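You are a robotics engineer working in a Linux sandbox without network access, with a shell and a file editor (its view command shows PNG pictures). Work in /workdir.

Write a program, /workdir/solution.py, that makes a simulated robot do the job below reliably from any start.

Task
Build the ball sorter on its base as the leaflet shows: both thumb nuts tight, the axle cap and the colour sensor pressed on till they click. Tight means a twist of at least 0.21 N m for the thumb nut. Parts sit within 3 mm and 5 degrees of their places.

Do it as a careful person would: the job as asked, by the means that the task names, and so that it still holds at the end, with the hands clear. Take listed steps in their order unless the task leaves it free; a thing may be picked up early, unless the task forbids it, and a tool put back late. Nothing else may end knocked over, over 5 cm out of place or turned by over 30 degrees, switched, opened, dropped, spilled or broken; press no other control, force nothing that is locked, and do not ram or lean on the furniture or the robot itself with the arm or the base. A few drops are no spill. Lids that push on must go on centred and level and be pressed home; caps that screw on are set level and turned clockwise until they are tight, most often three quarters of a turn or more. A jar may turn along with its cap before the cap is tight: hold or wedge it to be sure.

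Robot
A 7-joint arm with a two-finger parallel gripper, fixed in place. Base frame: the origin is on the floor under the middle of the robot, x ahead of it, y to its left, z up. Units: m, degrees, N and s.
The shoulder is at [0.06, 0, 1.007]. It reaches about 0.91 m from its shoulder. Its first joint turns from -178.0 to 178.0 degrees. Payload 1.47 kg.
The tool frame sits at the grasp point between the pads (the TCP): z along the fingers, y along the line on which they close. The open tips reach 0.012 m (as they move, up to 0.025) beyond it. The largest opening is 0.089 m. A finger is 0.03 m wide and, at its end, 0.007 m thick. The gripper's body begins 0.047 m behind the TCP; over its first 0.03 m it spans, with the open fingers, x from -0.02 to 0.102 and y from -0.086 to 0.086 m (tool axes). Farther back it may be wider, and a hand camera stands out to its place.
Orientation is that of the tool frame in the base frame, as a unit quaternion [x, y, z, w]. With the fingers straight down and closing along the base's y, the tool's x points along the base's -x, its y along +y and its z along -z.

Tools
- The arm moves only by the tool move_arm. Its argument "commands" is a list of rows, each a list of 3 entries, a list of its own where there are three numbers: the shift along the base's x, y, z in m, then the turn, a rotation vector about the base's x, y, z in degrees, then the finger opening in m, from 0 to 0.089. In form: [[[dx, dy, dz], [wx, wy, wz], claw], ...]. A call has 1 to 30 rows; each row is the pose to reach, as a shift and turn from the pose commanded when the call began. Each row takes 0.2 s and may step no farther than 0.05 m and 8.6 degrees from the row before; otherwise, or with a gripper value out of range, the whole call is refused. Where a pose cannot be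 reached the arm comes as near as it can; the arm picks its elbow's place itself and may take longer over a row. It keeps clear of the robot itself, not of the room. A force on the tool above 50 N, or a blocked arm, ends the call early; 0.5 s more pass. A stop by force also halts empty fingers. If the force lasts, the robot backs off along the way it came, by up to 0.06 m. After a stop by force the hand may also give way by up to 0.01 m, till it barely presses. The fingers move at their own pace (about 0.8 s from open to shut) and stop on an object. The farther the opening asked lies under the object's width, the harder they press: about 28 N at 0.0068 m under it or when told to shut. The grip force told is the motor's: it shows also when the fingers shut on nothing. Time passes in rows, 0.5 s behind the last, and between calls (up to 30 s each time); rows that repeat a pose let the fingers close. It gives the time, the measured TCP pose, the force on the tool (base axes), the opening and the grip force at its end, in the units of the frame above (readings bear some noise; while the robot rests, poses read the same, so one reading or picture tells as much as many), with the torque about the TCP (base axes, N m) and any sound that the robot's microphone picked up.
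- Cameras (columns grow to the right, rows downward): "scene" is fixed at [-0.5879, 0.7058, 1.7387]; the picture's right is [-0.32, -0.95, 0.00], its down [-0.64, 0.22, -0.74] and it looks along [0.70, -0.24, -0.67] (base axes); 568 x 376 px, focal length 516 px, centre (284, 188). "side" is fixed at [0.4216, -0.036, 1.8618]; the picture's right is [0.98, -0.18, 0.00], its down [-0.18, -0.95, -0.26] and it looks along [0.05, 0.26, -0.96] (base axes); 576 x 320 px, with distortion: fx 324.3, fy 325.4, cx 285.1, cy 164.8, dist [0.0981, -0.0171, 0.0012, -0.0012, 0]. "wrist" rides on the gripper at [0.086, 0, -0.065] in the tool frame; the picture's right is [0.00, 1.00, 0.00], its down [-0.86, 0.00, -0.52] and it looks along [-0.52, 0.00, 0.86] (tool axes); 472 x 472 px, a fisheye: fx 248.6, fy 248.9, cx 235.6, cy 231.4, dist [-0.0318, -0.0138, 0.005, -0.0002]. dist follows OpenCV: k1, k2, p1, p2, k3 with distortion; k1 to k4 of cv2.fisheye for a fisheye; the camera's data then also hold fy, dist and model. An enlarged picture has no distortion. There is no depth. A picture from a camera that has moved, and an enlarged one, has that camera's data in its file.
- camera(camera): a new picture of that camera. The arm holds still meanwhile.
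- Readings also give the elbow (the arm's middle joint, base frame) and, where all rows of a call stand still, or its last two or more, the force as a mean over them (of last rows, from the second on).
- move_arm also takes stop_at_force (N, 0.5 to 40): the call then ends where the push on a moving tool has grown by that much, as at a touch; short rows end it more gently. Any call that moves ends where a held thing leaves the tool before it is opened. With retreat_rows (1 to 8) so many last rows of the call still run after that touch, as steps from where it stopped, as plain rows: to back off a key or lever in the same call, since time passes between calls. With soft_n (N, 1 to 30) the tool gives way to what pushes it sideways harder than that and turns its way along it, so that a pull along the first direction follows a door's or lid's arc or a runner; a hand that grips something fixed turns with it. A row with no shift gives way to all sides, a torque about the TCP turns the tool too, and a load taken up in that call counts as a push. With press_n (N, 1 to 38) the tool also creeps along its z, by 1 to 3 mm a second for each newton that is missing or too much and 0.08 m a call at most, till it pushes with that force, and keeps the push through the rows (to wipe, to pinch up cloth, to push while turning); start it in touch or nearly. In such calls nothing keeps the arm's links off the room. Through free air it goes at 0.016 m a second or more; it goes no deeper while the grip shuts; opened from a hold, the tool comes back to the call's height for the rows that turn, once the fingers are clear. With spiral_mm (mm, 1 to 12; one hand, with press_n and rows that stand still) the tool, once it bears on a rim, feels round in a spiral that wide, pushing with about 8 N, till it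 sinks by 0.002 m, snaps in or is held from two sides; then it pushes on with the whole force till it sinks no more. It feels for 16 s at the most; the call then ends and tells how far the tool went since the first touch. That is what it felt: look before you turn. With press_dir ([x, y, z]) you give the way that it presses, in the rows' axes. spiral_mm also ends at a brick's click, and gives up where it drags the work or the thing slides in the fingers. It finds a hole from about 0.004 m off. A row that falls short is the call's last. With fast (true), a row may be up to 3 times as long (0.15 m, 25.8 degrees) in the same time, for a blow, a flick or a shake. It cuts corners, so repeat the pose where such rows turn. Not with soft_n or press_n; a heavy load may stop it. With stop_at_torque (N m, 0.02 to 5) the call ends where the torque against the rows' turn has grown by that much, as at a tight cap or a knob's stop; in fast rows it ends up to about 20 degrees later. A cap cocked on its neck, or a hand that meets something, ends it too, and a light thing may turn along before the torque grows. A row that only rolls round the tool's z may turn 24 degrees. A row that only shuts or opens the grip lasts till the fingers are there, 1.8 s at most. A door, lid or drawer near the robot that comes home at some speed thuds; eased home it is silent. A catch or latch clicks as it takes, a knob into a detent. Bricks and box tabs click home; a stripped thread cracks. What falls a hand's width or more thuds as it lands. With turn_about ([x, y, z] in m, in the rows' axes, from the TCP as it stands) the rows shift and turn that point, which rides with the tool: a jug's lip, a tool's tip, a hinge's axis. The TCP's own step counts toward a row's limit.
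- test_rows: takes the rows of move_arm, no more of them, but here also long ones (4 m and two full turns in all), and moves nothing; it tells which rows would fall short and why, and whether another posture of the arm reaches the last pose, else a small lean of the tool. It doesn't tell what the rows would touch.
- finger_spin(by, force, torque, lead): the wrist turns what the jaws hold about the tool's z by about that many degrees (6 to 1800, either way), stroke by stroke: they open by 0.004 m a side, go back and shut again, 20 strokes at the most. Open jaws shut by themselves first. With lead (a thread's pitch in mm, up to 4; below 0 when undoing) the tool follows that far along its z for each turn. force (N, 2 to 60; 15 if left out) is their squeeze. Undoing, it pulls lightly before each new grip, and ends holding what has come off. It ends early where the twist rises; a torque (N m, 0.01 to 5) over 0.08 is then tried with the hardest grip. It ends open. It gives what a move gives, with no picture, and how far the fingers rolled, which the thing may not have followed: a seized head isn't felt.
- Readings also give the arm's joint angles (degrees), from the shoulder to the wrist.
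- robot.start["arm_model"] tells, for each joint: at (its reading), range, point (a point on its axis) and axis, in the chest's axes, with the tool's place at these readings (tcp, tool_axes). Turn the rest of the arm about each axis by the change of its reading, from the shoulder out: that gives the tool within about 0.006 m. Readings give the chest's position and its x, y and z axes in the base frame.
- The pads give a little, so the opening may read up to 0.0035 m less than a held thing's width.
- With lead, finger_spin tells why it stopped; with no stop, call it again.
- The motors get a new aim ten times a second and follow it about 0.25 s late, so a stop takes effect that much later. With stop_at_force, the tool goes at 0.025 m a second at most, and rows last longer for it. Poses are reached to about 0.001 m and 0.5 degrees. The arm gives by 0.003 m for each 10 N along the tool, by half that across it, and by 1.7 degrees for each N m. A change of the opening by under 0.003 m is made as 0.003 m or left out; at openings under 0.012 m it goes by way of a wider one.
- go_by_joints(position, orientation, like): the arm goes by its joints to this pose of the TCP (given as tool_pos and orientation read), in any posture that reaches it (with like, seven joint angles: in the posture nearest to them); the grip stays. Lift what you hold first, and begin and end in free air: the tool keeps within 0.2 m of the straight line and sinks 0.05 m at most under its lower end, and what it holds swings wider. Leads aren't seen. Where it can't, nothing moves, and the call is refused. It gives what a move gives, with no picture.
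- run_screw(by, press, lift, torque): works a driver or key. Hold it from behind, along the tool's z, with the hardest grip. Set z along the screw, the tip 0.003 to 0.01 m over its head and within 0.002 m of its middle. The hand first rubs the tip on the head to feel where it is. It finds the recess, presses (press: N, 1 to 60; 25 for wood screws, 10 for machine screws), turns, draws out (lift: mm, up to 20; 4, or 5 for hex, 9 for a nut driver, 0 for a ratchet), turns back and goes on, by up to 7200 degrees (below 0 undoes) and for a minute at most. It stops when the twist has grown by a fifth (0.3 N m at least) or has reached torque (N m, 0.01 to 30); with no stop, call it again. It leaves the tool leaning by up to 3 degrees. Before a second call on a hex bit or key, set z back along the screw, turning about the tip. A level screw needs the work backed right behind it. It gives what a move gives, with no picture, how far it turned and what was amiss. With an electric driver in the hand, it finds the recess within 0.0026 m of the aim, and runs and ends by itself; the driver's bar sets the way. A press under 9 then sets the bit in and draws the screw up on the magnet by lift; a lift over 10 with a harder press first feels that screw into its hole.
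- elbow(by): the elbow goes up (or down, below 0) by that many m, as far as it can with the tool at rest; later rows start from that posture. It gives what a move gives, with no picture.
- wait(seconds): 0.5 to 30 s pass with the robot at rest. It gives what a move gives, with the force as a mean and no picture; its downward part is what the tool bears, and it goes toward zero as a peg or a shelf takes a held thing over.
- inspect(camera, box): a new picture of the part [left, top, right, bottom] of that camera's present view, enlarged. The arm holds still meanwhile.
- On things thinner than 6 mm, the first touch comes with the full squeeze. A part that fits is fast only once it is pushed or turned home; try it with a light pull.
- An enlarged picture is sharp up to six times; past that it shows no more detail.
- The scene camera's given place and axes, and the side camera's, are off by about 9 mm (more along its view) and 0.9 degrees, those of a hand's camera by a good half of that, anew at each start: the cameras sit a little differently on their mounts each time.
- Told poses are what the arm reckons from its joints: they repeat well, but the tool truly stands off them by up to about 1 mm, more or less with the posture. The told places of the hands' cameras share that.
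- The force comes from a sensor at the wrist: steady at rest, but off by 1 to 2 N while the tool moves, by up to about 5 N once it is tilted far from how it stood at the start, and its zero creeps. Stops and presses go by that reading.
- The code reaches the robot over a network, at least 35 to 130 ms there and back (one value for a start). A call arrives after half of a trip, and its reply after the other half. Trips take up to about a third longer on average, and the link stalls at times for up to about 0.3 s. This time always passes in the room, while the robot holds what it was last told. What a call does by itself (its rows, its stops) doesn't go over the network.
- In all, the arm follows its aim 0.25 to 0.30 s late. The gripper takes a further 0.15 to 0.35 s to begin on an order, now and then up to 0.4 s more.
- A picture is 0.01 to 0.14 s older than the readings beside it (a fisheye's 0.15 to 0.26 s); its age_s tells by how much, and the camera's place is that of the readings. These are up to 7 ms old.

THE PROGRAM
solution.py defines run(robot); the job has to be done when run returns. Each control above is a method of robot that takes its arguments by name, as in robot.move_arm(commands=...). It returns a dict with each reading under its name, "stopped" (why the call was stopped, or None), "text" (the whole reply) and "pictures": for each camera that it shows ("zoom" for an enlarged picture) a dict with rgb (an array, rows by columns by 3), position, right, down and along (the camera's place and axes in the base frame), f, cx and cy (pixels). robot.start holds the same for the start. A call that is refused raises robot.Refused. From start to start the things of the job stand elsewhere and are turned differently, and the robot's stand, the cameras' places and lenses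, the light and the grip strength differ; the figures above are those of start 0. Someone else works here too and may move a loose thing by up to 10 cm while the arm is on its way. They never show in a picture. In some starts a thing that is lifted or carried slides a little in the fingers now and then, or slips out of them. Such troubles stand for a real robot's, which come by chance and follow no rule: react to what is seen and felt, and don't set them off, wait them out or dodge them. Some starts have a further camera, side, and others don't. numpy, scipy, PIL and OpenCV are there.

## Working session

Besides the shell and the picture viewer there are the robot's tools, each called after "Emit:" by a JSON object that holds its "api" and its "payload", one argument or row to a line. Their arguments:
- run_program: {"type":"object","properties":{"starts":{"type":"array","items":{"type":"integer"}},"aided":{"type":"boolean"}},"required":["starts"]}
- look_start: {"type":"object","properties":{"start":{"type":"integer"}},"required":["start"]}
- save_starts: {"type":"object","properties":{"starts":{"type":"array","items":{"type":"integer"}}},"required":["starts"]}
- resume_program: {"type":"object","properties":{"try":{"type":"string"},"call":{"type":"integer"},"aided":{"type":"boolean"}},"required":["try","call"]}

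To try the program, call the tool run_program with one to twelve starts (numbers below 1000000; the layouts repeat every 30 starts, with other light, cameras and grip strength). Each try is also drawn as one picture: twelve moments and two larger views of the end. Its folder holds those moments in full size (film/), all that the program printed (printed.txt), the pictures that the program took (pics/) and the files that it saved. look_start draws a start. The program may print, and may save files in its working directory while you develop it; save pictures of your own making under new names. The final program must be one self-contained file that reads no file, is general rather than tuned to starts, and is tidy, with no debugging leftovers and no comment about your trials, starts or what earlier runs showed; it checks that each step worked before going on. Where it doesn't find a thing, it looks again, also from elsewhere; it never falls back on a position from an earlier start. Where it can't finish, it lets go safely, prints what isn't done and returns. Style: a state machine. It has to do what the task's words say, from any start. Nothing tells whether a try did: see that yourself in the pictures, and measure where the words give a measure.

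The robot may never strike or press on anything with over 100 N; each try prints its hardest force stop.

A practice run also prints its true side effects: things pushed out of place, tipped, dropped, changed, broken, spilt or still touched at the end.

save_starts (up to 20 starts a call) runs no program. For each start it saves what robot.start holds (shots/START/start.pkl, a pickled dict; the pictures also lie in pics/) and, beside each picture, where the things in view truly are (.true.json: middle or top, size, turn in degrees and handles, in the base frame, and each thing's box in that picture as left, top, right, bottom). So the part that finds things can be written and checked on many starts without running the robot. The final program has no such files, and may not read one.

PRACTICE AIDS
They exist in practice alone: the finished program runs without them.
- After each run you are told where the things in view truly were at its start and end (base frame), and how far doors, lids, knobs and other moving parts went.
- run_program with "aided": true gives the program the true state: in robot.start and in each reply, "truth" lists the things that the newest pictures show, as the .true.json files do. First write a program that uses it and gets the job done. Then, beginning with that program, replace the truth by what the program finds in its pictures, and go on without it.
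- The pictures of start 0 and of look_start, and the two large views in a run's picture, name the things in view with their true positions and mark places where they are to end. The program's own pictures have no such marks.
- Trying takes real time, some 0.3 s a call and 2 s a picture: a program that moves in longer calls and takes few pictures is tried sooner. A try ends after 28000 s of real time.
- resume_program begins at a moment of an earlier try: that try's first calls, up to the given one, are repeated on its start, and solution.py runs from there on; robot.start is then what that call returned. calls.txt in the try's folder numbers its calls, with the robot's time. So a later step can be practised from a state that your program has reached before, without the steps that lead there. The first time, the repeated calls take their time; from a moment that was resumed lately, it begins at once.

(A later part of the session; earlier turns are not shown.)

```bash
cd /workdir && cat dev/arm.py dev/sight.py
```

```text
from functools import cache
from geo import *

SHOULDER = np.array([0.06, 0.0, 1.007])
UPPER_ARM, FOREARM, FOREARM_KINK = 0.2977, 0.3512, 12.7
WRIST_OFFSET, HAND_LENGTH, WRIST_LIMIT = 0.076, 0.247, 165.0
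WIDE = 0.089


def bearing(point):
    return heading(np.asarray(point)[:2] - SHOULDER[:2])


def radius(point):
    return float(np.linalg.norm(np.asarray(point)[:2] - SHOULDER[:2]))


def polar(r, angle, z):
    return np.array([SHOULDER[0] + r * np.cos(np.radians(angle)), SHOULDER[1] + r * np.sin(np.radians(angle)), z])


def hand_pose(point, yaw, pitch=0.0):
    """The tool pointing down with its x axis heading along yaw, then leaned that way by pitch."""
    return pose(point, yaw) @ pose(turn=(180, 0, 0)) @ pose(turn=(0, pitch, 0))


def tip_length(opening):
    """How far the fingertips reach beyond the TCP; they swing forward as they close."""
    return np.sqrt(0.055 ** 2 - (opening / 2 - 0.009) ** 2) - 0.030


def wrist_turn(T):
    """How far the tool is rolled from the posture with its camera facing away from the shoulder."""
    return heading((T[:3, 3] - SHOULDER) @ T[:3, :3])


def wrist_centre(T):
    turn = np.radians(wrist_turn(T))
    return apply(T, (-WRIST_OFFSET * np.cos(turn), -WRIST_OFFSET * np.sin(turn), -HAND_LENGTH))


def stretch(T):
    return float(np.linalg.norm(wrist_centre(T) - SHOULDER))


def wrist_bend(T):
    """How far the hand is bent down from the forearm's line; near zero the wrist is apt to flip over."""
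    line, distance = unit(wrist_centre(T) - SHOULDER), stretch(T)
    corner = slant((distance ** 2 + FOREARM ** 2 - UPPER_ARM ** 2) / (2 * distance * FOREARM))
    return slant(line @ T[:3, 2]) - corner - FOREARM_KINK


def reachable(T):
    return 0.16 < stretch(T) < 0.638 and abs(wrist_turn(T)) < WRIST_LIMIT


def easy(T):
    return reachable(T) and stretch(T) < 0.625 and wrist_bend(T) > 12 and radius(wrist_centre(T)) > 0.15


def hand_boxes(opening):
    """The gripper, its camera and the wrist as boxes (low corner, high corner; mm) in the tool frame."""
    w, t = opening / 2 / MM, tip_length(opening) / MM
    finger = [((-16, w, t - 41), (16, w + 7, t)), ((-9, w + 6, t - 41), (9, w + 14, t - 8)),
              ((-15, w + 2, -52), (15, w + 19, t - 40)), ((-8, w + 15, -90), (8, w + 43, t - 58))]
    mirrored = [((lo[0], -hi[1], lo[2]), (hi[0], -lo[1], hi[2])) for lo, hi in finger]
    body = [((-25, -54, -85), (25, 54, -48)), ((-31, -54, -115), (31, 54, -85)), ((-46, -54, -280), (46, 54, -115)),
            ((72, -16, -104), (112, 16, -60)), ((35, -7, -135), (85, 7, -88)), ((-62, -36, -128), (-34, 36, -82))]
    return np.array(finger + mirrored + body, float)


def box_shape(low, high):
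    return block(*(high - low)[:2], low[2], high[2]).at(*(high + low)[:2] / 2)


def hand_triangles(T, opening):
    """What of the gripper can stand in its camera's view."""
    return np.vstack([box_shape(low - (1.5, 1.5, 0), high + 1.5).triangles(T) for low, high in hand_boxes(opening)[:9]])


@cache
def hand_cloud(opening):
    boxes = hand_boxes(opening)
    return np.vstack([box_shape(*box).cloud(0.003) for box in boxes[:8]]
                     + [box_shape(low - 3, high + 3).cloud(0.008) for low, high in boxes[8:]])


def sweep(A, B, pull_in=0.0):
    """Poses from A to B, one row apart, swinging round the shoulder and never through the wrist's end stop."""
    def describe(T):
        axis = np.cross((0, 0, -1), T[:3, 2])
        lean = unit(axis) * np.degrees(np.arctan2(np.linalg.norm(axis), -T[2, 2]))
        angle = bearing(T[:3, 3])
        roll = wrap(heading(pose(turn=-lean)[:3, :3] @ T[:3, 0]) - angle - wrist_turn(T)) + wrist_turn(T)
        return np.r_[radius(T[:3, 3]), angle, T[2, 3], roll, pose(yaw=-angle)[:3, :3] @ lean]

    def build(v):
        return pose(polar(*v[:3]), v[1]) @ pose(turn=v[4:]) @ hand_pose((0, 0, 0), v[3])

    a, b = describe(A), describe(B)
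    d = b - a
    length = np.linalg.norm([abs(d[0]) + np.pi * pull_in, d[2], max(a[0], b[0]) * np.radians(d[1])])
    turn = np.hypot(d[1] + d[3], np.linalg.norm(d[4:]) + np.radians(abs(d[1])) * np.linalg.norm(a[4:]))
    n = int(max(length / 0.035, turn / 6.5)) + 1
    return [build(a + d * t - np.eye(7)[0] * pull_in * np.sin(np.pi * t)) for t in np.arange(1, n + 1) / n]


def blend(A, B, share):
    turn = Rotation.from_matrix(B[:3, :3] @ A[:3, :3].T).as_rotvec(degrees=True)
    return pose(A[:3, 3] + share * (B - A)[:3, 3], turn=share * turn) @ pose(-A[:3, 3]) @ A


def straight(A, B, step, turn=5.0):
    n = int(max(np.linalg.norm((B - A)[:3, 3]) / step, angle_of(inverse(A) @ B) / turn)) + 1
    return [blend(A, B, k / n) for k in range(1, n + 1)]


class Dropped(Exception):
    """The held part has left the fingers."""


class Arm:
    """Moves by absolute poses. `aim` is the pose last commanded, drawn a little toward the pose read."""

    def __init__(self, robot):
        self.robot = robot
        self.load, self.heard = None, ""
        self.note(robot.start)
        self.claw = min(self.opening, WIDE)

    def note(self, reply):
        """Takes in the readings of a reply and returns why the call was stopped, or None."""
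        self.reply = reply  #D
        unusual(reply)  #D
        self.pose = self.aim = pose(reply["tool_pos"])
        self.pose[:3, :3] = Rotation.from_quat(reply["orientation"]).as_matrix()
        self.opening, self.joints = reply["gripper_width"], reply["joint angles"]
        self.heard += str(reply.get("heard", ""))
        if self.load and (self.opening < self.load - 0.006 or "left the tool" in (reply["stopped"] or "")):
            self.load = None
            raise Dropped
        return reply["stopped"]

    def follow(self, poses, **options):
        """Runs through the poses; returns why it did not get to the last one, or None."""
        poses = [T for A, B in zip([self.aim] + poses, poses) for T in straight(A, B, 0.045, 8.0)]
        while poses:
            chunk, poses = poses[:30], poses[30:]
            if poses:
                chunk, poses = chunk[:-1] + chunk[-2:-1], chunk[-1:] + poses
            rows = [[(T - self.aim)[:3, 3].tolist(),
                     Rotation.from_matrix(T[:3, :3] @ self.aim[:3, :3].T).as_rotvec(degrees=True).tolist(), self.claw]
                    for T in chunk]
            stopped = self.note(self.robot.move_arm(commands=rows, **options))
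            if stopped or "press_n" in options:
                return stopped
            miss = inverse(chunk[-1]) @ self.pose
            if np.linalg.norm(miss[:3, 3]) > 0.008 or angle_of(miss) > 3:
                return "fell short"
            if np.linalg.norm(miss[:3, 3]) < 0.003:
                self.aim = blend(chunk[-1], self.pose, 0.25)
        return None

    def line(self, T, step=0.02, **options):
        return self.follow(straight(self.aim, T, step) + [T], **options)

    def rise(self, height, step=0.02):
        return self.line(raised(self.aim, height), step)

    def press(self, force, poses=None, **options):
        return self.follow(poses or [self.aim] * 8, press_n=force, press_dir=[0, 0, -1], **options)

    def grip(self, opening):
        self.load, self.claw = None, float(np.clip(opening, 0, WIDE))
        return self.follow([self.aim] * 2)

    def tangled(self):
        return abs(self.joints[2]) > 55 or abs(self.joints[4]) > 110

    def unwind(self):
        """Rises into free air and takes the plain posture, elbow up and wrist in mid range."""
        angle = bearing(self.pose[:3, 3])
        if self.pose[2, 3] < 0.94:
            self.rise(0.95 - self.pose[2, 3], 0.03)
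        high = self.pose.copy()
        high[:3, 3] = polar(0.42, angle, 1.12)
        self.line(high, 0.035)
        goal = hand_pose(high[:3, 3], angle)
        try:
            self.note(self.robot.go_by_joints(position=goal[:3, 3].tolist(),
                                              orientation=Rotation.from_matrix(goal[:3, :3]).as_quat().tolist(),
                                              like=[angle, -10, 0, 105, 0, 85, 0]))
        except self.robot.Refused:
            self.follow(sweep(self.pose, goal))
from geo import *
from arm import *

BINS = 8


def edge_maps(picture, shrink):
    """For each of eight directions, how clearly the picture has an edge that way near each pixel."""
    if shrink not in picture.maps:
        tone = cv2.resize(picture.tone, None, fx=1 / shrink, fy=1 / shrink, interpolation=cv2.INTER_AREA)
        grey = tone.mean(2, keepdims=True)
        tone = np.dstack([grey, tone - grey])
        gx, gy = cv2.Sobel(tone, -1, 1, 0) / 4, cv2.Sobel(tone, -1, 0, 1) / 4
        xx, xy, yy = (gx * gx).sum(2), (gx * gy).sum(2), (gy * gy).sum(2)
        power, direction = xx + yy, 0.5 * np.arctan2(2 * xy, xx - yy)
        maps = []
        for k in range(BINS):
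            response = power / (power + 0.06 ** 2) * np.cos(direction - k * np.pi / BINS) ** 8
            maps.append(cv2.GaussianBlur(cv2.dilate(response.astype(np.float32), np.ones((3, 3))), (0, 0), 0.8))
        picture.maps[shrink] = np.array(maps) - 0.5 * cv2.blur(np.mean(maps, axis=0), (9, 9))
    return picture.maps[shrink]


def search(picture, shape, guesses, span, grain=0.001, plane=(0, 0, 1)):
    """Slides the outline of each guessed pose up to `span` within a plane; returns (score, pose), best first."""
    middle = (shape.points.min(0) + shape.points.max(0)) / 2
    eye = picture.camera[:3, 3]
    pixel = np.linalg.norm(apply(guesses[0], middle) - eye) / picture.f
    shrink = int(np.clip(round(grain / pixel), 1, 6))
    reach = int(span / pixel / shrink) + 1
    maps = np.pad(edge_maps(picture, shrink), ((0, 0), (reach, reach), (reach, reach)))
    spacing = 2.0 * shrink if span < 0.005 else max(2.0 * shrink, np.ptp(shape.points, axis=0).max() / pixel / 28)
    found = []
    for T in guesses:
        _, _, uv, normal = picture.outline(shape, T, spacing)
        if len(uv) < 12:
            continue
        bins = np.round(np.arctan2(normal[:, 1], normal[:, 0]) / np.pi * BINS).astype(int) % BINS
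        total = np.zeros((2 * reach + 1,) * 2, np.float32)
        for (u, v), k in zip(((uv + 0.5) // shrink).astype(int).clip(0, picture.size // shrink - 1), bins):
            total += maps[k, v:v + 2 * reach + 1, u:u + 2 * reach + 1]
        row, column = np.unravel_index(total.argmax(), total.shape)
        centre = apply(T, middle)
        ray = picture.rays(picture.project(centre) + shrink * np.array([column - reach, row - reach]))
        shift = eye + ray * ((centre - eye) @ plane) / (ray @ plane) - centre
        found.append((total.max() / (len(uv) + 4), pose(shift) @ T))
    return sorted(found, key=lambda item: -item[0])


def small_move(x):
    """The pose for a shift in mm and a turn in degrees."""
    return pose(x[:3] * MM, turn=x[3:6])


def align(pictures, shape, placement, spread, reaches, first=None):
    """Fits a shape's edges to the pictures' edges.

    placement(x) gives the shape's pose and the cameras' poses for parameters x, expected within `spread` of zero.
    """
    spread = np.maximum(np.asarray(spread, float), 1e-4)
    x = np.zeros(len(spread)) if first is None else first
    for reach in reaches:
        T, cameras = placement(x)
        samples = []
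        for picture, camera in zip(pictures, cameras):
            picture.camera = camera
            edge, t, uv, normal = picture.outline(shape, T, 4)
            offset, weight = picture.match(uv, normal, reach)
            ends = shape.points[shape.edges[edge]]
            samples.append((ends[:, 0] + (ends[:, 1] - ends[:, 0]) * t[:, None], normal,
                            np.sum(uv * normal, axis=1) + offset, weight))

        def misses(y):
            body, eyes = placement(y)
            return np.concatenate([np.sum(p.pixels(apply(inverse(eye) @ body, points)) * normal, axis=1) - goal
                                   for p, eye, (points, normal, goal, _) in zip(pictures, eyes, samples)])

        miss = misses(x)
        jacobian = np.stack([(misses(x + 0.01 * e) - miss) / 0.01 if s > 1e-3 else 0 * miss
                             for e, s in zip(np.eye(len(x)), spread)], axis=1)
        trust, step = np.concatenate([s[3] for s in samples]), np.zeros(len(x))
        for scale in (1.0, 0.6, 0.4, 0.3, 0.25, 0.25):
            weight = 0.3 * trust / (1 + ((miss + jacobian @ step) / (reach * scale)) ** 2) ** 2
            step = -np.linalg.solve(jacobian.T @ (jacobian * weight[:, None]) + np.diag(spread ** -2),
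                                    jacobian.T @ (weight * miss) + x / spread ** 2)
        x = x + step
    for picture, camera in zip(pictures, placement(x)[1]):
        picture.camera = camera
    return x


def refine(pictures, shape, T, spread, reaches=(8, 5, 3, 3, 2), frame=None):
    """Improves a pose; `spread` is its doubt in mm and degrees along the axes of `frame`."""
    frame = pose(T[:3, 3]) if frame is None else frame
    cameras, local = [p.camera for p in pictures], inverse(frame) @ T
    x = align(pictures, shape, lambda y: (frame @ small_move(y) @ local, cameras), spread, reaches)
    return frame @ small_move(x) @ local


def support(picture, shape, T):
    """The share of a shape's visible outline that the picture bears out."""
    _, _, uv, normal = picture.outline(shape, T, 3)
    offset, weight = picture.match(uv, normal, 2)
    return float(np.sum(weight * np.exp(-(offset / 1.5) ** 2)) / (len(uv) + 10))


class Eye:
    """The hand camera."""

    def __init__(self, robot, arm):
        self.robot, self.arm = robot, arm
        if "wrist" not in robot.start["pictures"]: return  #D
        self.lens = robot.start["pictures"]["wrist"]
        self.mounts = [inverse(arm.pose) @ Picture(self.lens).told]
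        self.correction = np.eye(4)

    @property
    def told_mount(self):
        mount = np.median(self.mounts, axis=0)
        mount[:3, :3] = Rotation.from_matrix(np.array(self.mounts)[:, :3, :3]).mean().as_matrix()
        return mount

    @property
    def mount(self):
        return self.told_mount @ self.correction

    def stand(self, point, distance, yaw, pitch=0.0):
        """The tool pose from which the point lies on the camera's axis."""
        T = hand_pose((0, 0, 0), yaw, pitch)
        return pose(point - apply(T @ self.mount, (0, 0, distance))) @ T

    def vantage(self, point, distance, turn=0.0, slope=0.0):
        """A tool pose within easy reach from which the camera looks at the point, about `slope` off the plumb line."""
        plumb = np.degrees(np.arctan2(-self.mount[0, 2], self.mount[2, 2]))
        poses = [self.stand(point, distance, bearing(point) + turn, plumb - slope + lean)
                 for lean in sorted(range(-50, 36, 5), key=abs)]
        return next((T for T in poses if easy(T)), min(poses, key=stretch))

    def look(self, point, half):
        """An enlarged picture that spans `half` to either side of the point."""
        local = apply(inverse(self.arm.pose @ self.mount), point)
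        depth = max(local[2], 0.03)
        corners = (local[:2] + half * np.array([(-1, -1), (-1, 1), (1, -1), (1, 1)])) / depth
        lens = self.lens
        matrix = np.array([[lens["f"], 0, lens["cx"]], [0, lens["fy"], lens["cy"]], [0, 0, 1.0]])
        uv = cv2.fisheye.distortPoints(corners[None], matrix, np.asarray(lens["dist"], float))[0]
        size = np.array(lens["rgb"].shape[1::-1])
        box = np.r_[np.clip(uv.min(0), 0, size - 40), np.clip(uv.max(0), 40, size)]
        reply = self.robot.inspect(camera="wrist", box=box.round().astype(int).tolist())
        picture = Picture(reply["pictures"]["zoom"])
        picture.truth = reply.get("truth")  #D
        if len(self.mounts) < 30:
            self.mounts.append(inverse(self.arm.pose) @ picture.told)
        picture.camera = picture.told @ self.correction
        picture.tool = picture.told @ inverse(self.told_mount)
        picture.blockers = [hand_triangles(picture.tool, self.arm.opening)]
        return picture

    def calibrate(self, pictures, shape, T, height_doubt):
        """Finds how the camera really sits, and the pose of the shape that all pictures show."""
        def placement(x):
            correction = self.correction @ small_move(x[6:12])
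            return (T @ small_move(x[:6]),
                    [pose(x[12 + 3 * k:15 + 3 * k] * MM) @ p.told @ correction for k, p in enumerate(pictures)])

        def misses(scaled):
            body, cameras = placement(scaled * spread)
            return np.concatenate([scaled] + [(p.pixels(apply(inverse(camera) @ body, marks)) - uv).ravel()
                                              for p, camera, uv in zip(pictures, cameras, seen)])

        marks, seen = shape.points[:8], []
        for p in pictures:
            p.camera = p.told @ self.correction
            alone = refine([p], shape, search(p, shape, [T], 0.035, 0.0015)[0][1], (5, 5, 10, 1, 1, 2))
            seen.append(p.project(apply(alone, marks)))
        spread = np.r_[10, 10, height_doubt, 0, 0, 5, 6, 6, 6, 1, 1, 1, np.full(3 * len(pictures), 0.3)]
        first = least_squares(misses, np.zeros(len(spread)), loss="soft_l1").x * spread
        x = align(pictures, shape, placement, spread, (4, 3, 3, 2), first)
        T = placement(x)[0]
        self.correction = self.correction @ small_move(x[6:12])
        return T
```

```bash
cd /workdir && cat dev/find.py dev/room.py dev/plan.py
```

```text
from sight import *
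from kit import *

HUES = {"yellow": (9, 60), "orange": (-13, 9), "red": (-60, -13), "green": (80, 135), "teal": (135, 168), "blue": (168, 240)}
FOUND = 0.25


def tint(rgb):
    """Warmth, greenness and brightness; the first two hardly change with light and shade."""
    red, green, blue = np.moveaxis(np.log(rgb + np.float32(8)), -1, 0)
    return np.stack([red - blue, green - (red + blue) / 2, (red + green + blue) / 3], axis=-1)


class Palette:
    """Sorts pixels by colour, with the bare base as grey and the table round it as the background."""

    def __init__(self, pictures, base):
        grid = np.mgrid[-0.2:0.2:0.004, -0.2:0.12:0.004].reshape(2, -1).T
        beyond = np.max(np.abs(grid - (0, -0.042)) - (0.128, 0.112), axis=1)
        colours, places = [], []
        for p in pictures:
            uv = p.project(apply(base, np.c_[grid, np.where(beyond < 0, 0, -BASE_HEIGHT)])).round().astype(int)
            inside = ((uv >= 0) & (uv < p.size)).all(1)
            colours.append(p.rgb[uv[inside, 1], uv[inside, 0]])
            places.append(beyond[inside])
        colours, places = np.vstack(colours), np.concatenate(places)
        self.grey = np.median(tint(colours[(places < -0.008) & (colours.max(1) < 235)]), axis=0)
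        self.table = np.median(tint(colours[places > 0.012]), axis=0)

    def masks(self, picture):
        if "colours" not in picture.maps:
            shade = tint(cv2.GaussianBlur(picture.rgb.astype(np.float32), (0, 0), 1.0))
            warm, green = np.moveaxis(shade[..., :2] - self.grey[:2], -1, 0)
            vivid, hue = np.hypot(warm, green) > 0.3, wrap(np.degrees(np.arctan2(green, warm)) - 90) + 90
            table = np.linalg.norm(shade[..., :2] - self.table[:2], axis=-1) < 0.085
            light = shade[..., 2] - (np.median(shade[table, 2]) if table.any() else self.table[2])
            masks = {name: vivid & (hue >= low) & (hue < high) for name, (low, high) in HUES.items()}
            plain = ~vivid & ~table
            masks.update(table=table, grey=plain, white=plain & (light > 0),
                         black=(plain & (light < 0.25)) | (~vivid & (light < -0.8)), mixed=plain | masks["yellow"])
            picture.maps["colours"] = masks
        return picture.maps["colours"]


def silhouette(picture, triangles):
    mask = np.zeros(picture.rgb.shape[:2], np.uint8)
    local = apply(inverse(picture.camera), triangles)
    front = np.sum(np.cross(local[:, 1] - local[:, 0], local[:, 2] - local[:, 0]) * local[:, 0], axis=1) < 0
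    for corners in picture.pixels(local[front & (local[..., 2].min(1) > 0.005)]).clip(-9000, 9000):
        cv2.fillConvexPoly(mask, (corners * 16).astype(np.int32), 1, shift=4)
    return mask.view(bool)


def grown(mask, pixels):
    side = 2 * max(int(round(pixels)), 1) + 1
    return cv2.dilate(mask.view(np.uint8), np.ones((side, side), np.uint8)).view(bool)


def pixel_size(picture, point):
    return max(apply(inverse(picture.camera), point)[2], 0.03) / picture.f


def screened(picture):
    """The pixels taken up by the hand and by other known things that stand in the way."""
    if picture.maps.get("blockers") is not picture.blockers:
        picture.maps.update(blockers=picture.blockers, screened=silhouette(picture, np.vstack(picture.blockers)))
    return picture.maps["screened"]


def rate(picture, palette, kind, T, scenery):
    """How well a picture bears out a part at T (0 to 1); None where too little of it is in view."""
    uv = picture.project(apply(T, kind.shape.points))
    if np.mean(((uv > 2) & (uv < picture.size - 3)).all(1)) < (0.5 if kind is DECK else 0.9):
        return None
    triangles = kind.rough.triangles(T)
    upward = unit(np.cross(triangles[:, 1] - triangles[:, 0], triangles[:, 2] - triangles[:, 0]))[:, 2] > 0.3
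    body, top = silhouette(picture, triangles), silhouette(picture, triangles[upward])
    if not top.any() or screened(picture)[body].mean() > 0.25:
        return None
    pixel = pixel_size(picture, T[:3, 3])
    mask = palette.masks(picture)[kind.colour]
    around = grown(body, 0.006 / pixel) & ~grown(body, 0.002 / pixel) & ~screened(picture) & ~scenery
    light = picture.tone.mean(2)
    alike = mask[around] & (np.abs(light[around] - np.median(light[top])) < 0.45)
    fill, spill = mask[top & ~screened(picture)].mean(), alike.sum() / (around.sum() + 1)
    return support(picture, detail(picture, kind, T), T) * fill * (1 - spill) ** 2


def blobs(picture, mask, table, kind, z):
    """Spots where a patch of about the part's size stands out in the mask, with bare table near."""
    pixel = pixel_size(picture, picture.on_plane(picture.size / 2, z))
    half = np.sqrt(kind.size[0] * kind.size[1]) / 2 / pixel
    shrink = max(half / 4, 1.0)
    small = cv2.resize(np.dstack([mask, table]).astype(np.float32), None, fx=1 / shrink, fy=1 / shrink,
                       interpolation=cv2.INTER_AREA)
    inner, outer = (cv2.GaussianBlur(small, (0, 0), k * half / shrink, borderType=cv2.BORDER_CONSTANT) for k in (0.7, 1.6))
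    response = (inner - outer)[..., 0]
    peaks = np.argwhere((response > 0.2) & (response >= cv2.dilate(response, np.ones((7, 7)))) & (outer[..., 1] > 0.15))
    return [picture.on_plane((peak[::-1] + 0.5) * shrink - 0.5, z) for peak in peaks]


def turnings(kind, rest, point):
    """The part in the resting pose `rest` with its middle over the point, in every heading that looks different."""
    period = 360 if rest[2, 2] ** 2 < 0.99 else 0 if kind.round else kind.period
    turned = [pose(yaw=yaw) @ rest for yaw in np.arange(0, period or 1, np.clip(0.55 / kind.size.max(), 4, 15))]
    return [pose(np.r_[(point - apply(T, kind.middle))[:2], 0]) @ T for T in turned]


def fit_near(picture, kind, point, rest):
    """The best fits of a part that lies in the resting pose `rest` with its middle near the point."""
    length = kind.size.max()
    found = search(picture, kind.rough, turnings(kind, rest, point), 0.01 + 0.25 * length, 0.0007 + length / 130)
    return [refit([picture], kind, T, kind is DECK) for score, T in found[:3] if score > max(0.25, 0.85 * found[0][0])]


def detail(picture, kind, T):
    """The part's shape as finely as the picture can show it."""
    return kind.shape if pixel_size(picture, T[:3, 3]) < 0.0005 else kind.rough


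def polish(pictures, kind, T, doubt, frame, reaches=(4, 3, 2)):
    """Refines a part's pose; a gear is first turned to match its teeth."""
    sharpest = min(pictures, key=lambda picture: pixel_size(picture, T[:3, 3]))
    shape = detail(sharpest, kind, T)
    if shape is not kind.rough:
        turned = [T @ pose(yaw=kind.period * k / 5) for k in range(-2, 3)]
        T = search(sharpest, shape, turned, 0.0015, 0.0003, frame[:3, 2])[0][1]
    return refine(pictures, shape, T, doubt, reaches, frame)


def refit(pictures, kind, T, free=False):
    """Improves the pose of a loose part; unless it is `free`, it keeps its height and its slant."""
    doubt = (4, 4, 6, 4, 4, 4) if free else (3, 3, 0, 0, 0, 6 if kind.period or T[2, 2] ** 2 < 0.99 else 0)
    return polish(pictures, kind, T, doubt, pose(apply(T, kind.middle)), (8, 5, 3, 3, 2) if free else (4, 3, 2))


def nudge(picture, kind, T, span=0.004):
    """Finds a part that should lie within `span` of T."""
    found = search(picture, kind.rough, [T], span, 0.0005)
    return refit([picture], kind, found[0][1]) if found else T
from itertools import product
from find import *

STAND_HEIGHT = 0.014
WORK_AREA = (0.5, 0.17)


class Relief:
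    """The height of everything on the table, on a grid of 1 mm; each thing counts as `margin` wider than it is."""
    SIZE = 1700

    def __init__(self, centre, floor, clouds):
        self.origin = centre[:2] - self.SIZE / 2 * MM
        self.heights = {0: np.full(self.SIZE ** 2, floor, np.float32)}
        self.distances = None
        for cloud in clouds:
            np.maximum.at(self.heights[0], self.cells(cloud), cloud[:, 2].astype(np.float32))

    def cells(self, points):
        return ((points[:, :2] - self.origin) / MM).astype(int).clip(0, self.SIZE - 1) @ (self.SIZE, 1)

    def levels(self, point, half):
        """The one or two heights that prevail round the point."""
        patch = np.mgrid[-half:half:0.004, -half:half:0.004].reshape(2, -1).T + point[:2]
        low, high = np.quantile(self.tops(1)[self.cells(patch)], (0.15, 0.75))
        return (low, high) if high - low > 0.014 else ((low + high) / 2,)

    def room(self, point):
        """How far the point is from anything that stands on the table."""
        if self.distances is None:
            bare = (self.heights[0] <= self.heights[0].min()).reshape(self.SIZE, -1)
            self.distances = cv2.distanceTransform(bare.view(np.uint8), cv2.DIST_L2, 3).ravel() * MM
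        return self.distances[self.cells(point[None])[0]]

    def tops(self, margin):
        if margin not in self.heights:
            reach = cv2.getStructuringElement(cv2.MORPH_ELLIPSE if margin > 1 else cv2.MORPH_RECT, (2 * margin + 1,) * 2)
            self.heights[margin] = cv2.dilate(self.heights[0].reshape(self.SIZE, -1), reach).ravel()
        return self.heights[margin]

    def gap(self, points, margin):
        """How far the points could sink before any of them comes within `margin` mm of the side of a thing, or on top."""
        return float(np.min(points[:, 2] - self.tops(margin)[self.cells(points)]))


@dataclass(eq=False)
class Sighting:
    """A loose part; it is `free` where it lies on something other than the table, at any height and slant."""
    kind: Kind
    pose: np.ndarray
    score: float = 0.0
    free: bool = False

    @property
    def middle(self):
        return apply(self.pose, self.kind.middle)

    @property
    def upright(self):
        return self.pose[2, 2] > 0.94

    def overlaps(self, other):
        return np.linalg.norm((self.middle - other.middle)[:2]) < 0.35 * (self.kind.size[:2].min() + other.kind.size[:2].min())


class Room:
    """What is known of the table: the base with the parts fitted so far, the leaflet and the loose parts.

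    A spot is a place where something lies; it lists the parts that this may be, the likeliest first.
    Parts stand upright, unless their kind is among the `upset`.
    """

    def __init__(self, base, palette):
        self.base, self.palette = base, palette
        self.table = base[2, 3] - BASE_HEIGHT
        self.leaflet = None
        self.fitted = {}
        self.spots, self.upset = [], set()
        self.stand = np.zeros((0, 3))

    def wanted(self):
        return [step.kind for step in STEPS if step not in self.fitted]

    def place(self, step):
        carrier = next((T for other, T in self.fitted.items() if other.kind is step.carrier), np.eye(4))
        place = carrier @ step.place
        if step.kind is SMALL_GEAR:
            large = next(T for other, T in self.fitted.items() if other.kind is LARGE_GEAR)
            tooth = wrap(heading(large[:, 0]) - 90, LARGE_GEAR.period) / LARGE_GEAR.period
            place = pose(place[:3, 3], (0.5 - tooth) * SMALL_GEAR.period - 90)
        return self.base @ place

    def assembly(self):
        return sum((step.kind.rough.moved(T) for step, T in self.fitted.items()), BASE)

    def fixtures(self):
        leaflet = [] if self.leaflet is None else [(LEAFLET, self.leaflet)]
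        return [(BASE, self.base)] + leaflet + [(step.kind.rough, self.base @ T) for step, T in self.fitted.items()]

    def relief(self, without=None, plus=()):
        sightings = [s for spot in self.spots if without not in spot for s in spot if s.score > 0.8 * spot[0].score]
        things = self.fixtures() + [(s.kind.shape, s.pose) for s in sightings + list(plus)]
        return Relief(self.base[:3, 3], self.table, [apply(T, shape.cloud()) for shape, T in things] + [self.stand])

    def scenery(self, picture):
        return grown(silhouette(picture, np.vstack([shape.triangles(T) for shape, T in self.fixtures()])), 2)

    def judge(self, pictures, scenery, kind, T, free):
        """Fits a guess to all pictures that show it; its score is None where none does."""
        scores = [rate(p, self.palette, kind, T, known) for p, known in zip(pictures, scenery)]
        views = [p for p, score in zip(pictures, scores) if score is not None]
        if len(views) > 1:
            T = refit(views, kind, T, free)
            scores = [rate(p, self.palette, kind, T, known) for p, known in zip(pictures, scenery)]
        scores = [score for score in scores if score is not None]
        return Sighting(kind, T, np.mean(scores) if scores else None, free)

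    def observe(self, pictures):
        """Brings the spots that the pictures show up to date."""
        scenery = [self.scenery(p) for p in pictures]
        unseen, sightings = [], []
        for spot in self.spots:
            again = [self.judge(pictures, scenery, s.kind, s.pose, s.free) for s in spot]
            if again[0].score is None:
                unseen.append(spot)
            else:
                sightings += again
        for picture, known in zip(pictures, scenery):
            masks, clear = self.palette.masks(picture), ~known & ~grown(screened(picture), 3)
            for kind in dict.fromkeys(self.wanted()):
                for rest in kind.rests if kind in self.upset else kind.rests[:1]:
                    rest = raised(rest, self.table + (STAND_HEIGHT / 2 if kind is DECK else 0))
                    level = np.quantile(apply(rest, kind.shape.points)[:, 2], (0, 1)) @ (0.3, 0.7)
                    for point in blobs(picture, masks[kind.colour] & clear, masks["table"], kind, level):
                        sightings += [self.judge(pictures, scenery, kind, T, kind is DECK)
                                      for T in fit_near(picture, kind, point, rest)
                                      if (rate(picture, self.palette, kind, T, known) or 0) > FOUND / 2]
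        self.spots = unseen
        self.record(sightings)

    def record(self, sightings):
        fresh = []
        for s in sorted((s for s in sightings if (s.score or 0) > FOUND * 0.7), key=lambda s: -s.score):
            spot = next((spot for spot in fresh if spot[0].overlaps(s)), None)
            if spot is None:
                fresh.append([s])
            elif all(other.kind is not s.kind for other in spot) and s.score > 0.6 * spot[0].score:
                spot.append(s)
        self.spots = fresh + [spot for spot in self.spots if not any(spot[0].overlaps(new[0]) for new in fresh)]

    def hunt(self, pictures, kind, point, seat):
        """Looks by its outline for a part that may have come down near the point on top of other things."""
        relief, cloud, top = self.relief(), kind.rough.cloud(0.004), pictures[0]
        found = []
        for offset in product((-0.06, 0, 0.06), (-0.06, 0, 0.06), (0,)):
            for level in relief.levels(point + offset, 0.035):
                for rest in kind.rests:
                    found += search(top, kind.rough, turnings(kind, raised(rest, level), point + offset), 0.035, 0.001)[:3]
        guesses = []
        for _, T in sorted(found, key=lambda item: -item[0]):
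            fresh = all(np.linalg.norm((T - G)[:3, 3]) > 0.008 or slant(T[:3, 2] @ G[:3, 2]) > 20 for G in guesses)
            if len(guesses) < 30 and fresh and abs(relief.gap(apply(T, cloud), 0)) < 0.02:
                guesses.append(T)
        scenery, sightings = [self.scenery(p) for p in pictures], []
        for T in guesses:
            ray = unit(apply(T, kind.middle) - top.camera[:3, 3])
            T = max((pose(ray * depth) @ T for depth in np.arange(-0.015, 0.0151, 0.0025)),
                    key=lambda T: sum(support(p, kind.rough, T) for p in pictures[1:]))
            sighting = self.judge(pictures, scenery, kind, refit(pictures, kind, T, True), True)
            if abs(relief.gap(apply(sighting.pose, cloud), 0)) < 0.005:
                sightings.append(sighting)
        sightings += [self.judge(pictures, scenery, kind, raised(seat, height), True) for height in np.arange(0, 0.025, 0.004)]
        best = max(sightings, key=lambda s: s.score or 0)
        if (best.score or 0) > FOUND * 1.3 and all(s.score < best.score for spot in self.spots for s in spot if s.overlaps(best)):
            self.record([best])

    def clearings(self, near):
        """Places on the table with room round them, the best first."""
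        relief, places = self.relief(), []
        for x, y in product(*(np.arange(-half, half + 0.001, 0.02) for half in WORK_AREA)):
            point = apply(self.base, (x, y, -BASE_HEIGHT))
            cost = 0.06 * np.linalg.norm(point - near) + max(abs(radius(point) - 0.48) - 0.08, 0)
            places.append((cost - min(relief.room(point), 0.12), point))
        return [point for _, point in sorted(places, key=lambda place: place[0])]

    def loose(self):
        """The sightings that best account for all parts not yet fitted."""
        kinds = self.wanted()
        table = [[next((s for s in spot if s.kind is kind and s.score > FOUND), None) for spot in self.spots] for kind in kinds]
        scores = np.array([[s.score if s else 0 for s in row] for row in table]).reshape(len(kinds), -1)
        return [table[i][j] for i, j in zip(*linear_sum_assignment(-scores)) if table[i][j]]

    def misses(self, kind, score=FOUND):
        return sum(s.kind is kind and s.score > score for s in self.loose()) < self.wanted().count(kind)

    def forget(self, sighting):
        self.spots = [spot for spot in self.spots if sighting not in spot]

    def trace_stand(self, pictures):
        """Notes the wooden bars that the deck plate lies on."""
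        parts = [s.kind.rough.triangles(s.pose) for spot in self.spots for s in spot]
        for picture in pictures:
            known = self.scenery(picture) | grown(silhouette(picture, np.vstack(parts + picture.blockers)), 4)
            wood = cv2.erode((self.palette.masks(picture)["orange"] & ~known).view(np.uint8), np.ones((3, 3), np.uint8))
            self.stand = np.vstack([self.stand, picture.on_plane(np.argwhere(wood)[:, ::-1], self.table + STAND_HEIGHT)])
from room import *

PICK_PLAY, RELEASE_PLAY = 0.010, 0.007
TIP_GAP = 0.001


@dataclass
class Grasp:
    """`tool` is the pose to close the fingers in, `held` the part's pose in the tool frame after that."""
    tool: np.ndarray
    held: np.ndarray
    width: float
    cost: float

    def resembles(self, other):
        change = inverse(self.tool) @ other.tool
        return angle_of(change) < 12 and np.linalg.norm(change[:3, 3]) < 0.012


def hand_cost(T, opening, tight, others):
    """What speaks against lowering the open hand to T; None if it can't be done."""
    hand = apply(T, hand_cloud(round(opening, 3)))
    if tight.gap(hand, 1) < TIP_GAP * 0.9 or not (reachable(T) and reachable(raised(T, 0.04))) or wrist_bend(T) < -12:
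        return None
    crowding = sum(cost for margin, cost in ((3, 3.0), (6, 1.0), (12, 0.3)) if others.gap(hand, margin) < 0)
    return crowding + (wrist_turn(T) / 150) ** 2 + max(stretch(T) - 0.61, 0) * 30 + max(12 - wrist_bend(T), 0) / 8


def cheapest(options):
    return min((option for option in options if option[0] is not None), key=lambda option: option[0], default=None)


def placing(kind, place, held, width, relief):
    """The best pose that a held part can take at its place, as (cost, pose); None if there is none."""
    turn = kind.period * round(15 / kind.period) if kind.toothed else kind.period or 15
    goals = [place @ pose(yaw=yaw) for yaw in np.arange(0, 360, turn)]
    return cheapest((hand_cost(goal @ inverse(held), width + RELEASE_PLAY, relief, relief), goal) for goal in goals)


def laying(kind, held, width):
    """How to let go of a held part so that it comes to rest as nearly upright as can be.

    Returns (cost, the tool's pose for a table at the origin), or None.
    """
    options = []
    for pitch in range(-32, 61, 4):
        tool = hand_pose((0, 0, 0), 0, pitch)
        T = tool @ held
        footing = kind.footings[np.argmin(kind.footings @ T[2, :3])]
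        tipping, foot = slant(-footing @ T[2, :3]), (kind.shape.points @ T[2, :3]).min() + T[2, 3]
        drop = max(foot + TIP_GAP + 0.0003 - (hand_cloud(round(width + RELEASE_PLAY, 3)) @ tool[2, :3]).min(), 0)
        if drop < 0.0045 and tipping < 20:
            cost = slant(-footing[2]) / 5 + tipping / 4 + drop / 0.002 + abs(pitch) / 30
            options.append((cost, pose(np.r_[-apply(T, kind.middle)[:2], drop - foot]) @ tool))
    return cheapest(options)


def grip_pose(grip, yaw, pitch, lift, back):
    """The tool's pose in the part's frame, `lift` mm short of the grip's far end and `back` mm short of its far side."""
    lean = np.sin(np.radians(pitch))
    inset = lift + 15 * abs(lean)
    tips = (12 * lean - back * np.sign(lean), 0, grip.low + inset if abs(pitch) <= 90 else grip.high - inset)
    return hand_pose(apply(pose((grip.x, grip.y, 0), yaw), tips) * MM, yaw, pitch) @ pose((0, 0, -tip_length(grip.width * MM)))


def bite(grip, local):
    """How many mm of the grip's middle line lie between the pads."""
    line = apply(inverse(local), [(grip.x * MM, grip.y * MM, z * MM) for z in np.arange(grip.low + 0.5, grip.high)])
    return np.sum((np.abs(line[:, 0]) < 0.015) & (line[:, 2] < tip_length(grip.width * MM)))


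def attitudes(part, grip):
    """The ways of the hand worth trying on a grip, as (yaw, pitch, roll, back) in the part's frame."""
    up = part.pose[2, :3]
    yaws = range(0, 360, 15) if grip.across is None else (grip.across - 90, grip.across + 90)
    if part.upright:
        rolls = (0,) if grip.across is None or part.kind is DECK else (0, -5, 5, -10, 10, -15, 15)
        return product(yaws, (0, 8, -8, 16, -16, 24, -24, 32, 40), rolls, (0,))
    if grip.across is None:
        yaws = yaws[::2] if up[2] < -0.97 else (heading(up), heading(-up))
    tools = ((yaw, pitch, up @ hand_pose((0, 0, 0), yaw, pitch)[:3, :3]) for yaw in yaws for pitch in range(-174, 180, 6))
    return [(yaw, pitch, 0, back) for yaw, pitch, (x, y, z) in tools for back in range(0, 16, 3)
            if abs(y) < 0.5 and z < -0.48 and x > -0.55]


def grasps(part, grips, ending, tight, others):
    """The ways to take a part, best first. ending(held, width) tells the cost of putting it down again, or None."""
    options, endings = [], {}
    for number, grip in enumerate(grips):
        width = grip.width * MM
        pads = pose((0, 0, tip_length(width) - 0.008))
        for yaw, pitch, roll, back in attitudes(part, grip):
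            for lift in range(0 if part.upright else -4, int((grip.high - grip.low) / 2) + 1, 2):
                local = grip_pose(grip, yaw, pitch, lift, back)
                tool = part.pose @ local @ about(pads, pose(turn=(roll, 0, 0)))
                cost = hand_cost(tool, width + PICK_PLAY, tight, others)
                if cost is None or bite(grip, local) < 4:
                    continue
                key = (number, 0 if part.kind.round else yaw, pitch, lift, back)
                if key not in endings:
                    endings[key] = ending(inverse(local), width)
                if endings[key]:
                    cost += endings[key][0] + grip.cost + slant(-tool[2, 2]) / 8 + abs(roll) / 3 + 20 / bite(grip, local)
                    options.append(Grasp(tool, inverse(local), width, cost + max(lift, 0) / 6))
                    break
    return sorted(options, key=lambda grasp: grasp.cost)


def route(A, B, cloud, relief, low):
    """A path from straight above A to straight above B that keeps the cloud (tool frame) clear of everything.

    With `low` it climbs as late and comes down as early as it can.
    """
    options = []
    for pull_in in (0, 0.05, 0.1, 0.16, 0.24):
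        path = [A] + sweep(A, B, pull_in)
        needed = np.array([T[2, 3] for T in path])
        if low:
            needed[1:-1] = needed.min()
        for k in range(len(path) - 1):
            for T in [path[k]] + straight(path[k], path[k + 1], 0.012):
                needed[k:k + 2] = np.maximum(needed[k:k + 2], T[2, 3] + 0.012 - relief.gap(apply(T, cloud), 12))
        k = np.arange(len(path))
        heights = np.max(needed - 0.02 * np.maximum(np.abs(k - k[:, None]) - 1, 0), axis=1)
        path = [raised(T, z - T[2, 3]) for T, z in zip(path, heights)]
        strain = max(max(stretch(T) - 0.635, 0.15 - radius(wrist_centre(T)), 0) for T in path)
        options.append((heights.max() + 0.6 * pull_in + 20 * strain, path))
        if not strain and heights.max() < max(A[2, 3], B[2, 3]) + 0.1:
            break
    return cheapest(options)[1]
```

```bash
cd /workdir && cat dev/dbg.py dev/offline.py dev/ed.py dev/show.py; cat tmp/q1.py; python3 dev/build.py; ls runs
```

```text
import pickle, time, base64, zlib, re, os
RESUME = None
DEV = {}
_n = [0]
def log(job, *a):
    line = '%5.0f %s: ' % (job.arm.reply['time'], job.step.kind.name if job.step else '') + ' '.join(str(x) for x in a)
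    open('log.txt', 'a').write(line + '\n')
def sound(r):
    return [l for l in r['text'].split('\n') if re.search('sound|click|thud|crack|micro', l, re.I)]
def delta(A, B):
    D = inverse(A) @ B
    return '(%.1f %.1f %.1f | %.1f %.1f %.1f)' % (*(D[:3, 3] * 1000), *Rotation.from_matrix(D[:3, :3]).as_rotvec(degrees=True))
def keep(job, tag, pictures, items):
    os.makedirs('dbg', exist_ok=True)
    for p in pictures:
        name = 'dbg/%03d_%s_%s' % (_n[0], job.step.kind.name.replace(' ', '') if job.step else '', tag); _n[0] += 1
        im = (255 * (p.rgb / 255.) ** 0.7).astype(np.uint8)
        for shape, T in items:
            for u in p.outline(shape, T, 4)[2]: im[int(round(u[1])), int(round(u[0])):int(round(u[0])) + 2] = (255, 0, 255)
        cv2.imwrite(name + '.jpg', im[..., ::-1], [1, 92])
        d = {a: v for a, v in p.__dict__.items() if a not in ('tone', 'maps')}
        pickle.dump(dict(pic=d, poses=[T for _, T in items], held=job.held, opening=job.arm.opening, base=job.room.base if job.room else None, time=job.arm.reply['time']), open(name + '.pkl', 'wb'))
def checkpoint(job):
    r = job.room; kinds = [s.kind for s in STEPS]
    S = dict(time=job.arm.reply['time'], base=r.base, table=r.table, leaflet=r.leaflet, stand=r.stand[::4].astype('f4'), pal=r.palette.__dict__, fitted={STEPS.index(s): T for s, T in r.fitted.items()},
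             spots=[[(kinds.index(s.kind), s.pose, s.score, s.free) for s in spot] for spot in r.spots], corr=job.eye.correction, mounts=job.eye.mounts, lens={k: v for k, v in job.eye.lens.items() if k != 'rgb'})
    pickle.dump(S, open('state%02d.pkl' % len(r.fitted), 'wb'))
def resume(job):
    if not RESUME: return None
    S = pickle.loads(zlib.decompress(base64.b64decode(RESUME))); pal = Palette.__new__(Palette); pal.__dict__.update(S['pal'])
    r = job.room = Room(S['base'], pal); r.table = S['table']; r.leaflet = S['leaflet']; r.stand = S['stand']; r.fitted = {STEPS[i]: T for i, T in S['fitted'].items()}
    r.spots = [[Sighting(STEPS[e[0]].kind, e[1], e[2], e[3] if len(e) > 3 else STEPS[e[0]].kind is DECK) for e in spot] for spot in S['spots']]
    job.eye.correction = S['corr']; job.eye.mounts = S['mounts']; job.eye.lens = dict(S['lens'], rgb=np.zeros((472, 472, 3)))
    return job.next_step

def unusual(r):
    std = ('time', 'tool_pos', 'orientation', 'wrist_force', 'mean force', 'ft_torque', 'gripper_', 'joint', 'elbow', 'chest', 'stopped in row', 'fingers rolled', 'strokes', 'truth', 'stopped: the held', 'stopped: the twist')
    L = [l for l in r.get('text', '').split('\n') if l.strip() and not l.startswith(std)]
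    if L: open('log.txt', 'a').write('%5.0f    ! %s\n' % (r['time'], ' / '.join(L)[:400]))

def true(job, picture, kind, T):
    try:
        th = picture.truth
        if not th: return ''
        if isinstance(th, dict): th = th.get('things') or sum((v if isinstance(v, list) else v.get('things', []) for v in th.values()), [])
        th = [t for t in th if t['name'].split()[-1] == kind.name.split()[-1] and ('gear' not in kind.name or t['name'] == kind.name)]
        if not th: return ''
        m = apply(T, kind.middle); t = min(th, key=lambda t: np.linalg.norm(t['centre'] - m))
        return 'TRUE d %s tilt %s' % (((t['centre'] - m) * 1000).round(1).tolist(), t['tilt'])
    except Exception as e:
        return 'TRUE? %r %s' % (e, str(picture.truth)[:200])
_toppled = set()
def topple_due(job):
    i = STEPS.index(job.step)
    return i in DEV.get('topple', ()) and i not in _toppled
def topple(job):
    i = STEPS.index(job.step); _toppled.add(i); rng = np.random.default_rng(int(job.arm.reply['time'] * 10))
    arm, room = job.arm, job.room
    if DEV.get('onbase'):
        point = room.place(job.step)[:3, 3] + np.r_[rng.uniform(-0.05, 0.05, 2), 0]
    else:
        point = room.clearings(arm.pose[:3, 3])[0]
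    T = hand_pose(point, bearing(point) + rng.choice([-90, 90]) + rng.uniform(-60, 60), rng.uniform(*DEV.get('lean', (45, 65)))) @ pose(turn=(rng.uniform(-15, 15), 0, 0))
    cloud = np.vstack([hand_cloud(0.06), apply(job.held, job.part.kind.rough.cloud(0.004))])
    T = raised(T, rng.uniform(*DEV.get('height', (0.015, 0.05))) - room.relief().gap(apply(T, cloud), 12))
    job.go(T); arm.grip(arm.opening + 0.02)
    raise Dropped

def study(job):
    checkpoint(job); job.arm.claw = WIDE
    for name in DEV['study']:
        job.step = next(s for s in STEPS if s.kind.name == name)
        part = min(job.candidates(), key=lambda s: abs(radius(s.middle) - 0.48)); k = part.kind
        P = [job.view(part.middle, d, 0.75 * k.size.max(), turn, slope) for d, turn, slope in ((0.2, 0, 0), (0.18, 0, 50), (0.18, 70, 60), (0.18, 140, 45), (0.18, -70, 65), (0.18, -140, 45))]
        keep(job, 'study', P, [(k.shape, part.pose)])
import sys,glob,pickle,time; sys.path.insert(0,'/workdir/dev')
from plan import *
from mont import montage
def room_of(run,step):
    S=pickle.load(open(f'/workdir/runs/{run}/state{step:02d}.pkl','rb')); pal=Palette.__new__(Palette); pal.__dict__.update(S['pal'])
    r=Room(S['base'],pal); r.table=S['table']; r.leaflet=S['leaflet']; r.stand=S['stand']; r.fitted={STEPS[i]:T for i,T in S['fitted'].items()}
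    r.spots=[[Sighting(STEPS[e[0]].kind,e[1],e[2],e[3] if len(e)>3 else STEPS[e[0]].kind is DECK) for e in spot] for spot in S['spots']]
    return r
def pic(f):
    D=pickle.load(open(f,'rb')); p=Picture.__new__(Picture); p.__dict__.update(D['pic']); p.maps={}
    p.tone=cv2.GaussianBlur(np.log(p.rgb.astype(np.float32)+40),(0,0),0.9); p.info=D; p.name=f.split('/')[-1][:-4]
    return p
def pics(run,pat): return [pic(f) for f in sorted(glob.glob(f'/workdir/runs/{run}/dbg/{pat}.pkl'))]
def delta(A,B):
    D=inverse(A)@B
    return '(%.1f %.1f %.1f | %.1f %.1f %.1f)'%(*(D[:3,3]*1000),*Rotation.from_matrix(D[:3,:3]).as_rotvec(degrees=True))
def draw(p,items):
    im=(255*(p.rgb/255.)**0.7).astype(np.uint8)
    for shape,T in items:
        for u in p.outline(shape,T,4)[2]: im[int(round(u[1])),int(round(u[0])):int(round(u[0]))+2]=(255,0,255)
    return im
def show(ims,cols=4,scale=0.7,names=None): montage(ims,cols,'/workdir/tmp/a.png',scale,names,gain=False)
def sub(f,*pairs):
    s=open(f'/workdir/dev/{f}.py').read()
    for a,b in zip(pairs[::2],pairs[1::2]):
        assert a in s,(f,a); s=s.replace(a,b)
    open(f'/workdir/dev/{f}.py','w').write(s)
def between(f,a,b,new):
    s=open(f'/workdir/dev/{f}.py').read(); i=s.index(a); j=s.index(b,i+1) if b else len(s)
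    open(f'/workdir/dev/{f}.py','w').write(s[:i]+new+s[j:])
import sys,glob,cv2,os
sys.path.insert(0,'/workdir/dev')
from mont import montage
run=sys.argv[1]; fs=[]
for pat in sys.argv[2].split(','): fs+=sorted(glob.glob(f'/workdir/runs/{run}/dbg/*{pat}*.jpg'))
fs=fs[:int(sys.argv[5]) if len(sys.argv)>5 else 12]
montage([cv2.imread(f)[...,::-1] for f in fs],int(sys.argv[3]) if len(sys.argv)>3 else 4,'/workdir/tmp/a.png',float(sys.argv[4]) if len(sys.argv)>4 else 0.7,[os.path.basename(f)[:-4] for f in fs],gain=False)
import sys; sys.path.insert(0,'/workdir/dev')
from offline import *
import collections,re
kinds={s.kind.name.replace(' ',''):s.kind for s in STEPS}
def truth(D,kind,T):
    th=D['pic'].get('truth')
    if not th: return None
    if isinstance(th,dict): th=th.get('things') or sum((v if isinstance(v,list) else v.get('things',[]) for v in th.values()),[])
    th=[t for t in th if t['name'].split()[-1]==kind.name.split()[-1] and ('gear' not in kind.name or t['name']==kind.name)]
    if not th: return None
    m=apply(T,kind.middle); t=min(th,key=lambda t:np.linalg.norm(t['centre']-m))
    return (t['centre']-m)*1000,t
R=collections.defaultdict(list)
for run in sorted(glob.glob('/workdir/runs/%s_*'%sys.argv[1])):
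    fs=sorted(glob.glob(run+'/dbg/*.pkl')); ver=[]; held=[]
    for f in fs:
        m=re.match(r'\d+_(\w+)_(held|verify|pregrasp)',f.split('/')[-1])
        if not m: continue
        D=pickle.load(open(f,'rb')); k=kinds[m[1]]; t=truth(D,k,D['poses'][0])
        if t is None or t[1]['tilt']%180>1: continue
        if m[2]=='verify': ver.append(t[0]); 
        if m[2]=='held': held.append((k.name.split()[-1] if 'chute' in k.name or 'cup' in k.name else k.name,t[0],D['pic']['tool']))
    off=np.mean(ver,0); print(run[-8:],'verify mean',off.round(2),'sd',np.std(ver,0).round(2))
    E=[]
    for n,d,tool in held:
        e=(d-off); e=np.r_[e@tool[:3,0],e@tool[:3,1],e[2]]; R[n].append(e); E.append(e)
    print('   held-verify in tool x,y, z up',np.mean(E,0).round(2),np.std(E,0).round(2))
for n,v in R.items(): print(n,len(v),np.mean(v,0).round(2),np.std(v,0).round(2))
002_start1
004_start1
005_start1
006_start1
007_start1
008_start1
009_start1
010_start1
011_start1
012_start1
013_start18
013_start7
014_start10
014_start13
014_start17
014_start22
014_start26
014_start28
015_start13
016_start13
017_start13
017_start18
018_start18
019_start18
020_start10
020_start13
020_start2
020_start26
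020_start28
020_start7
021_start18
021_start26
```

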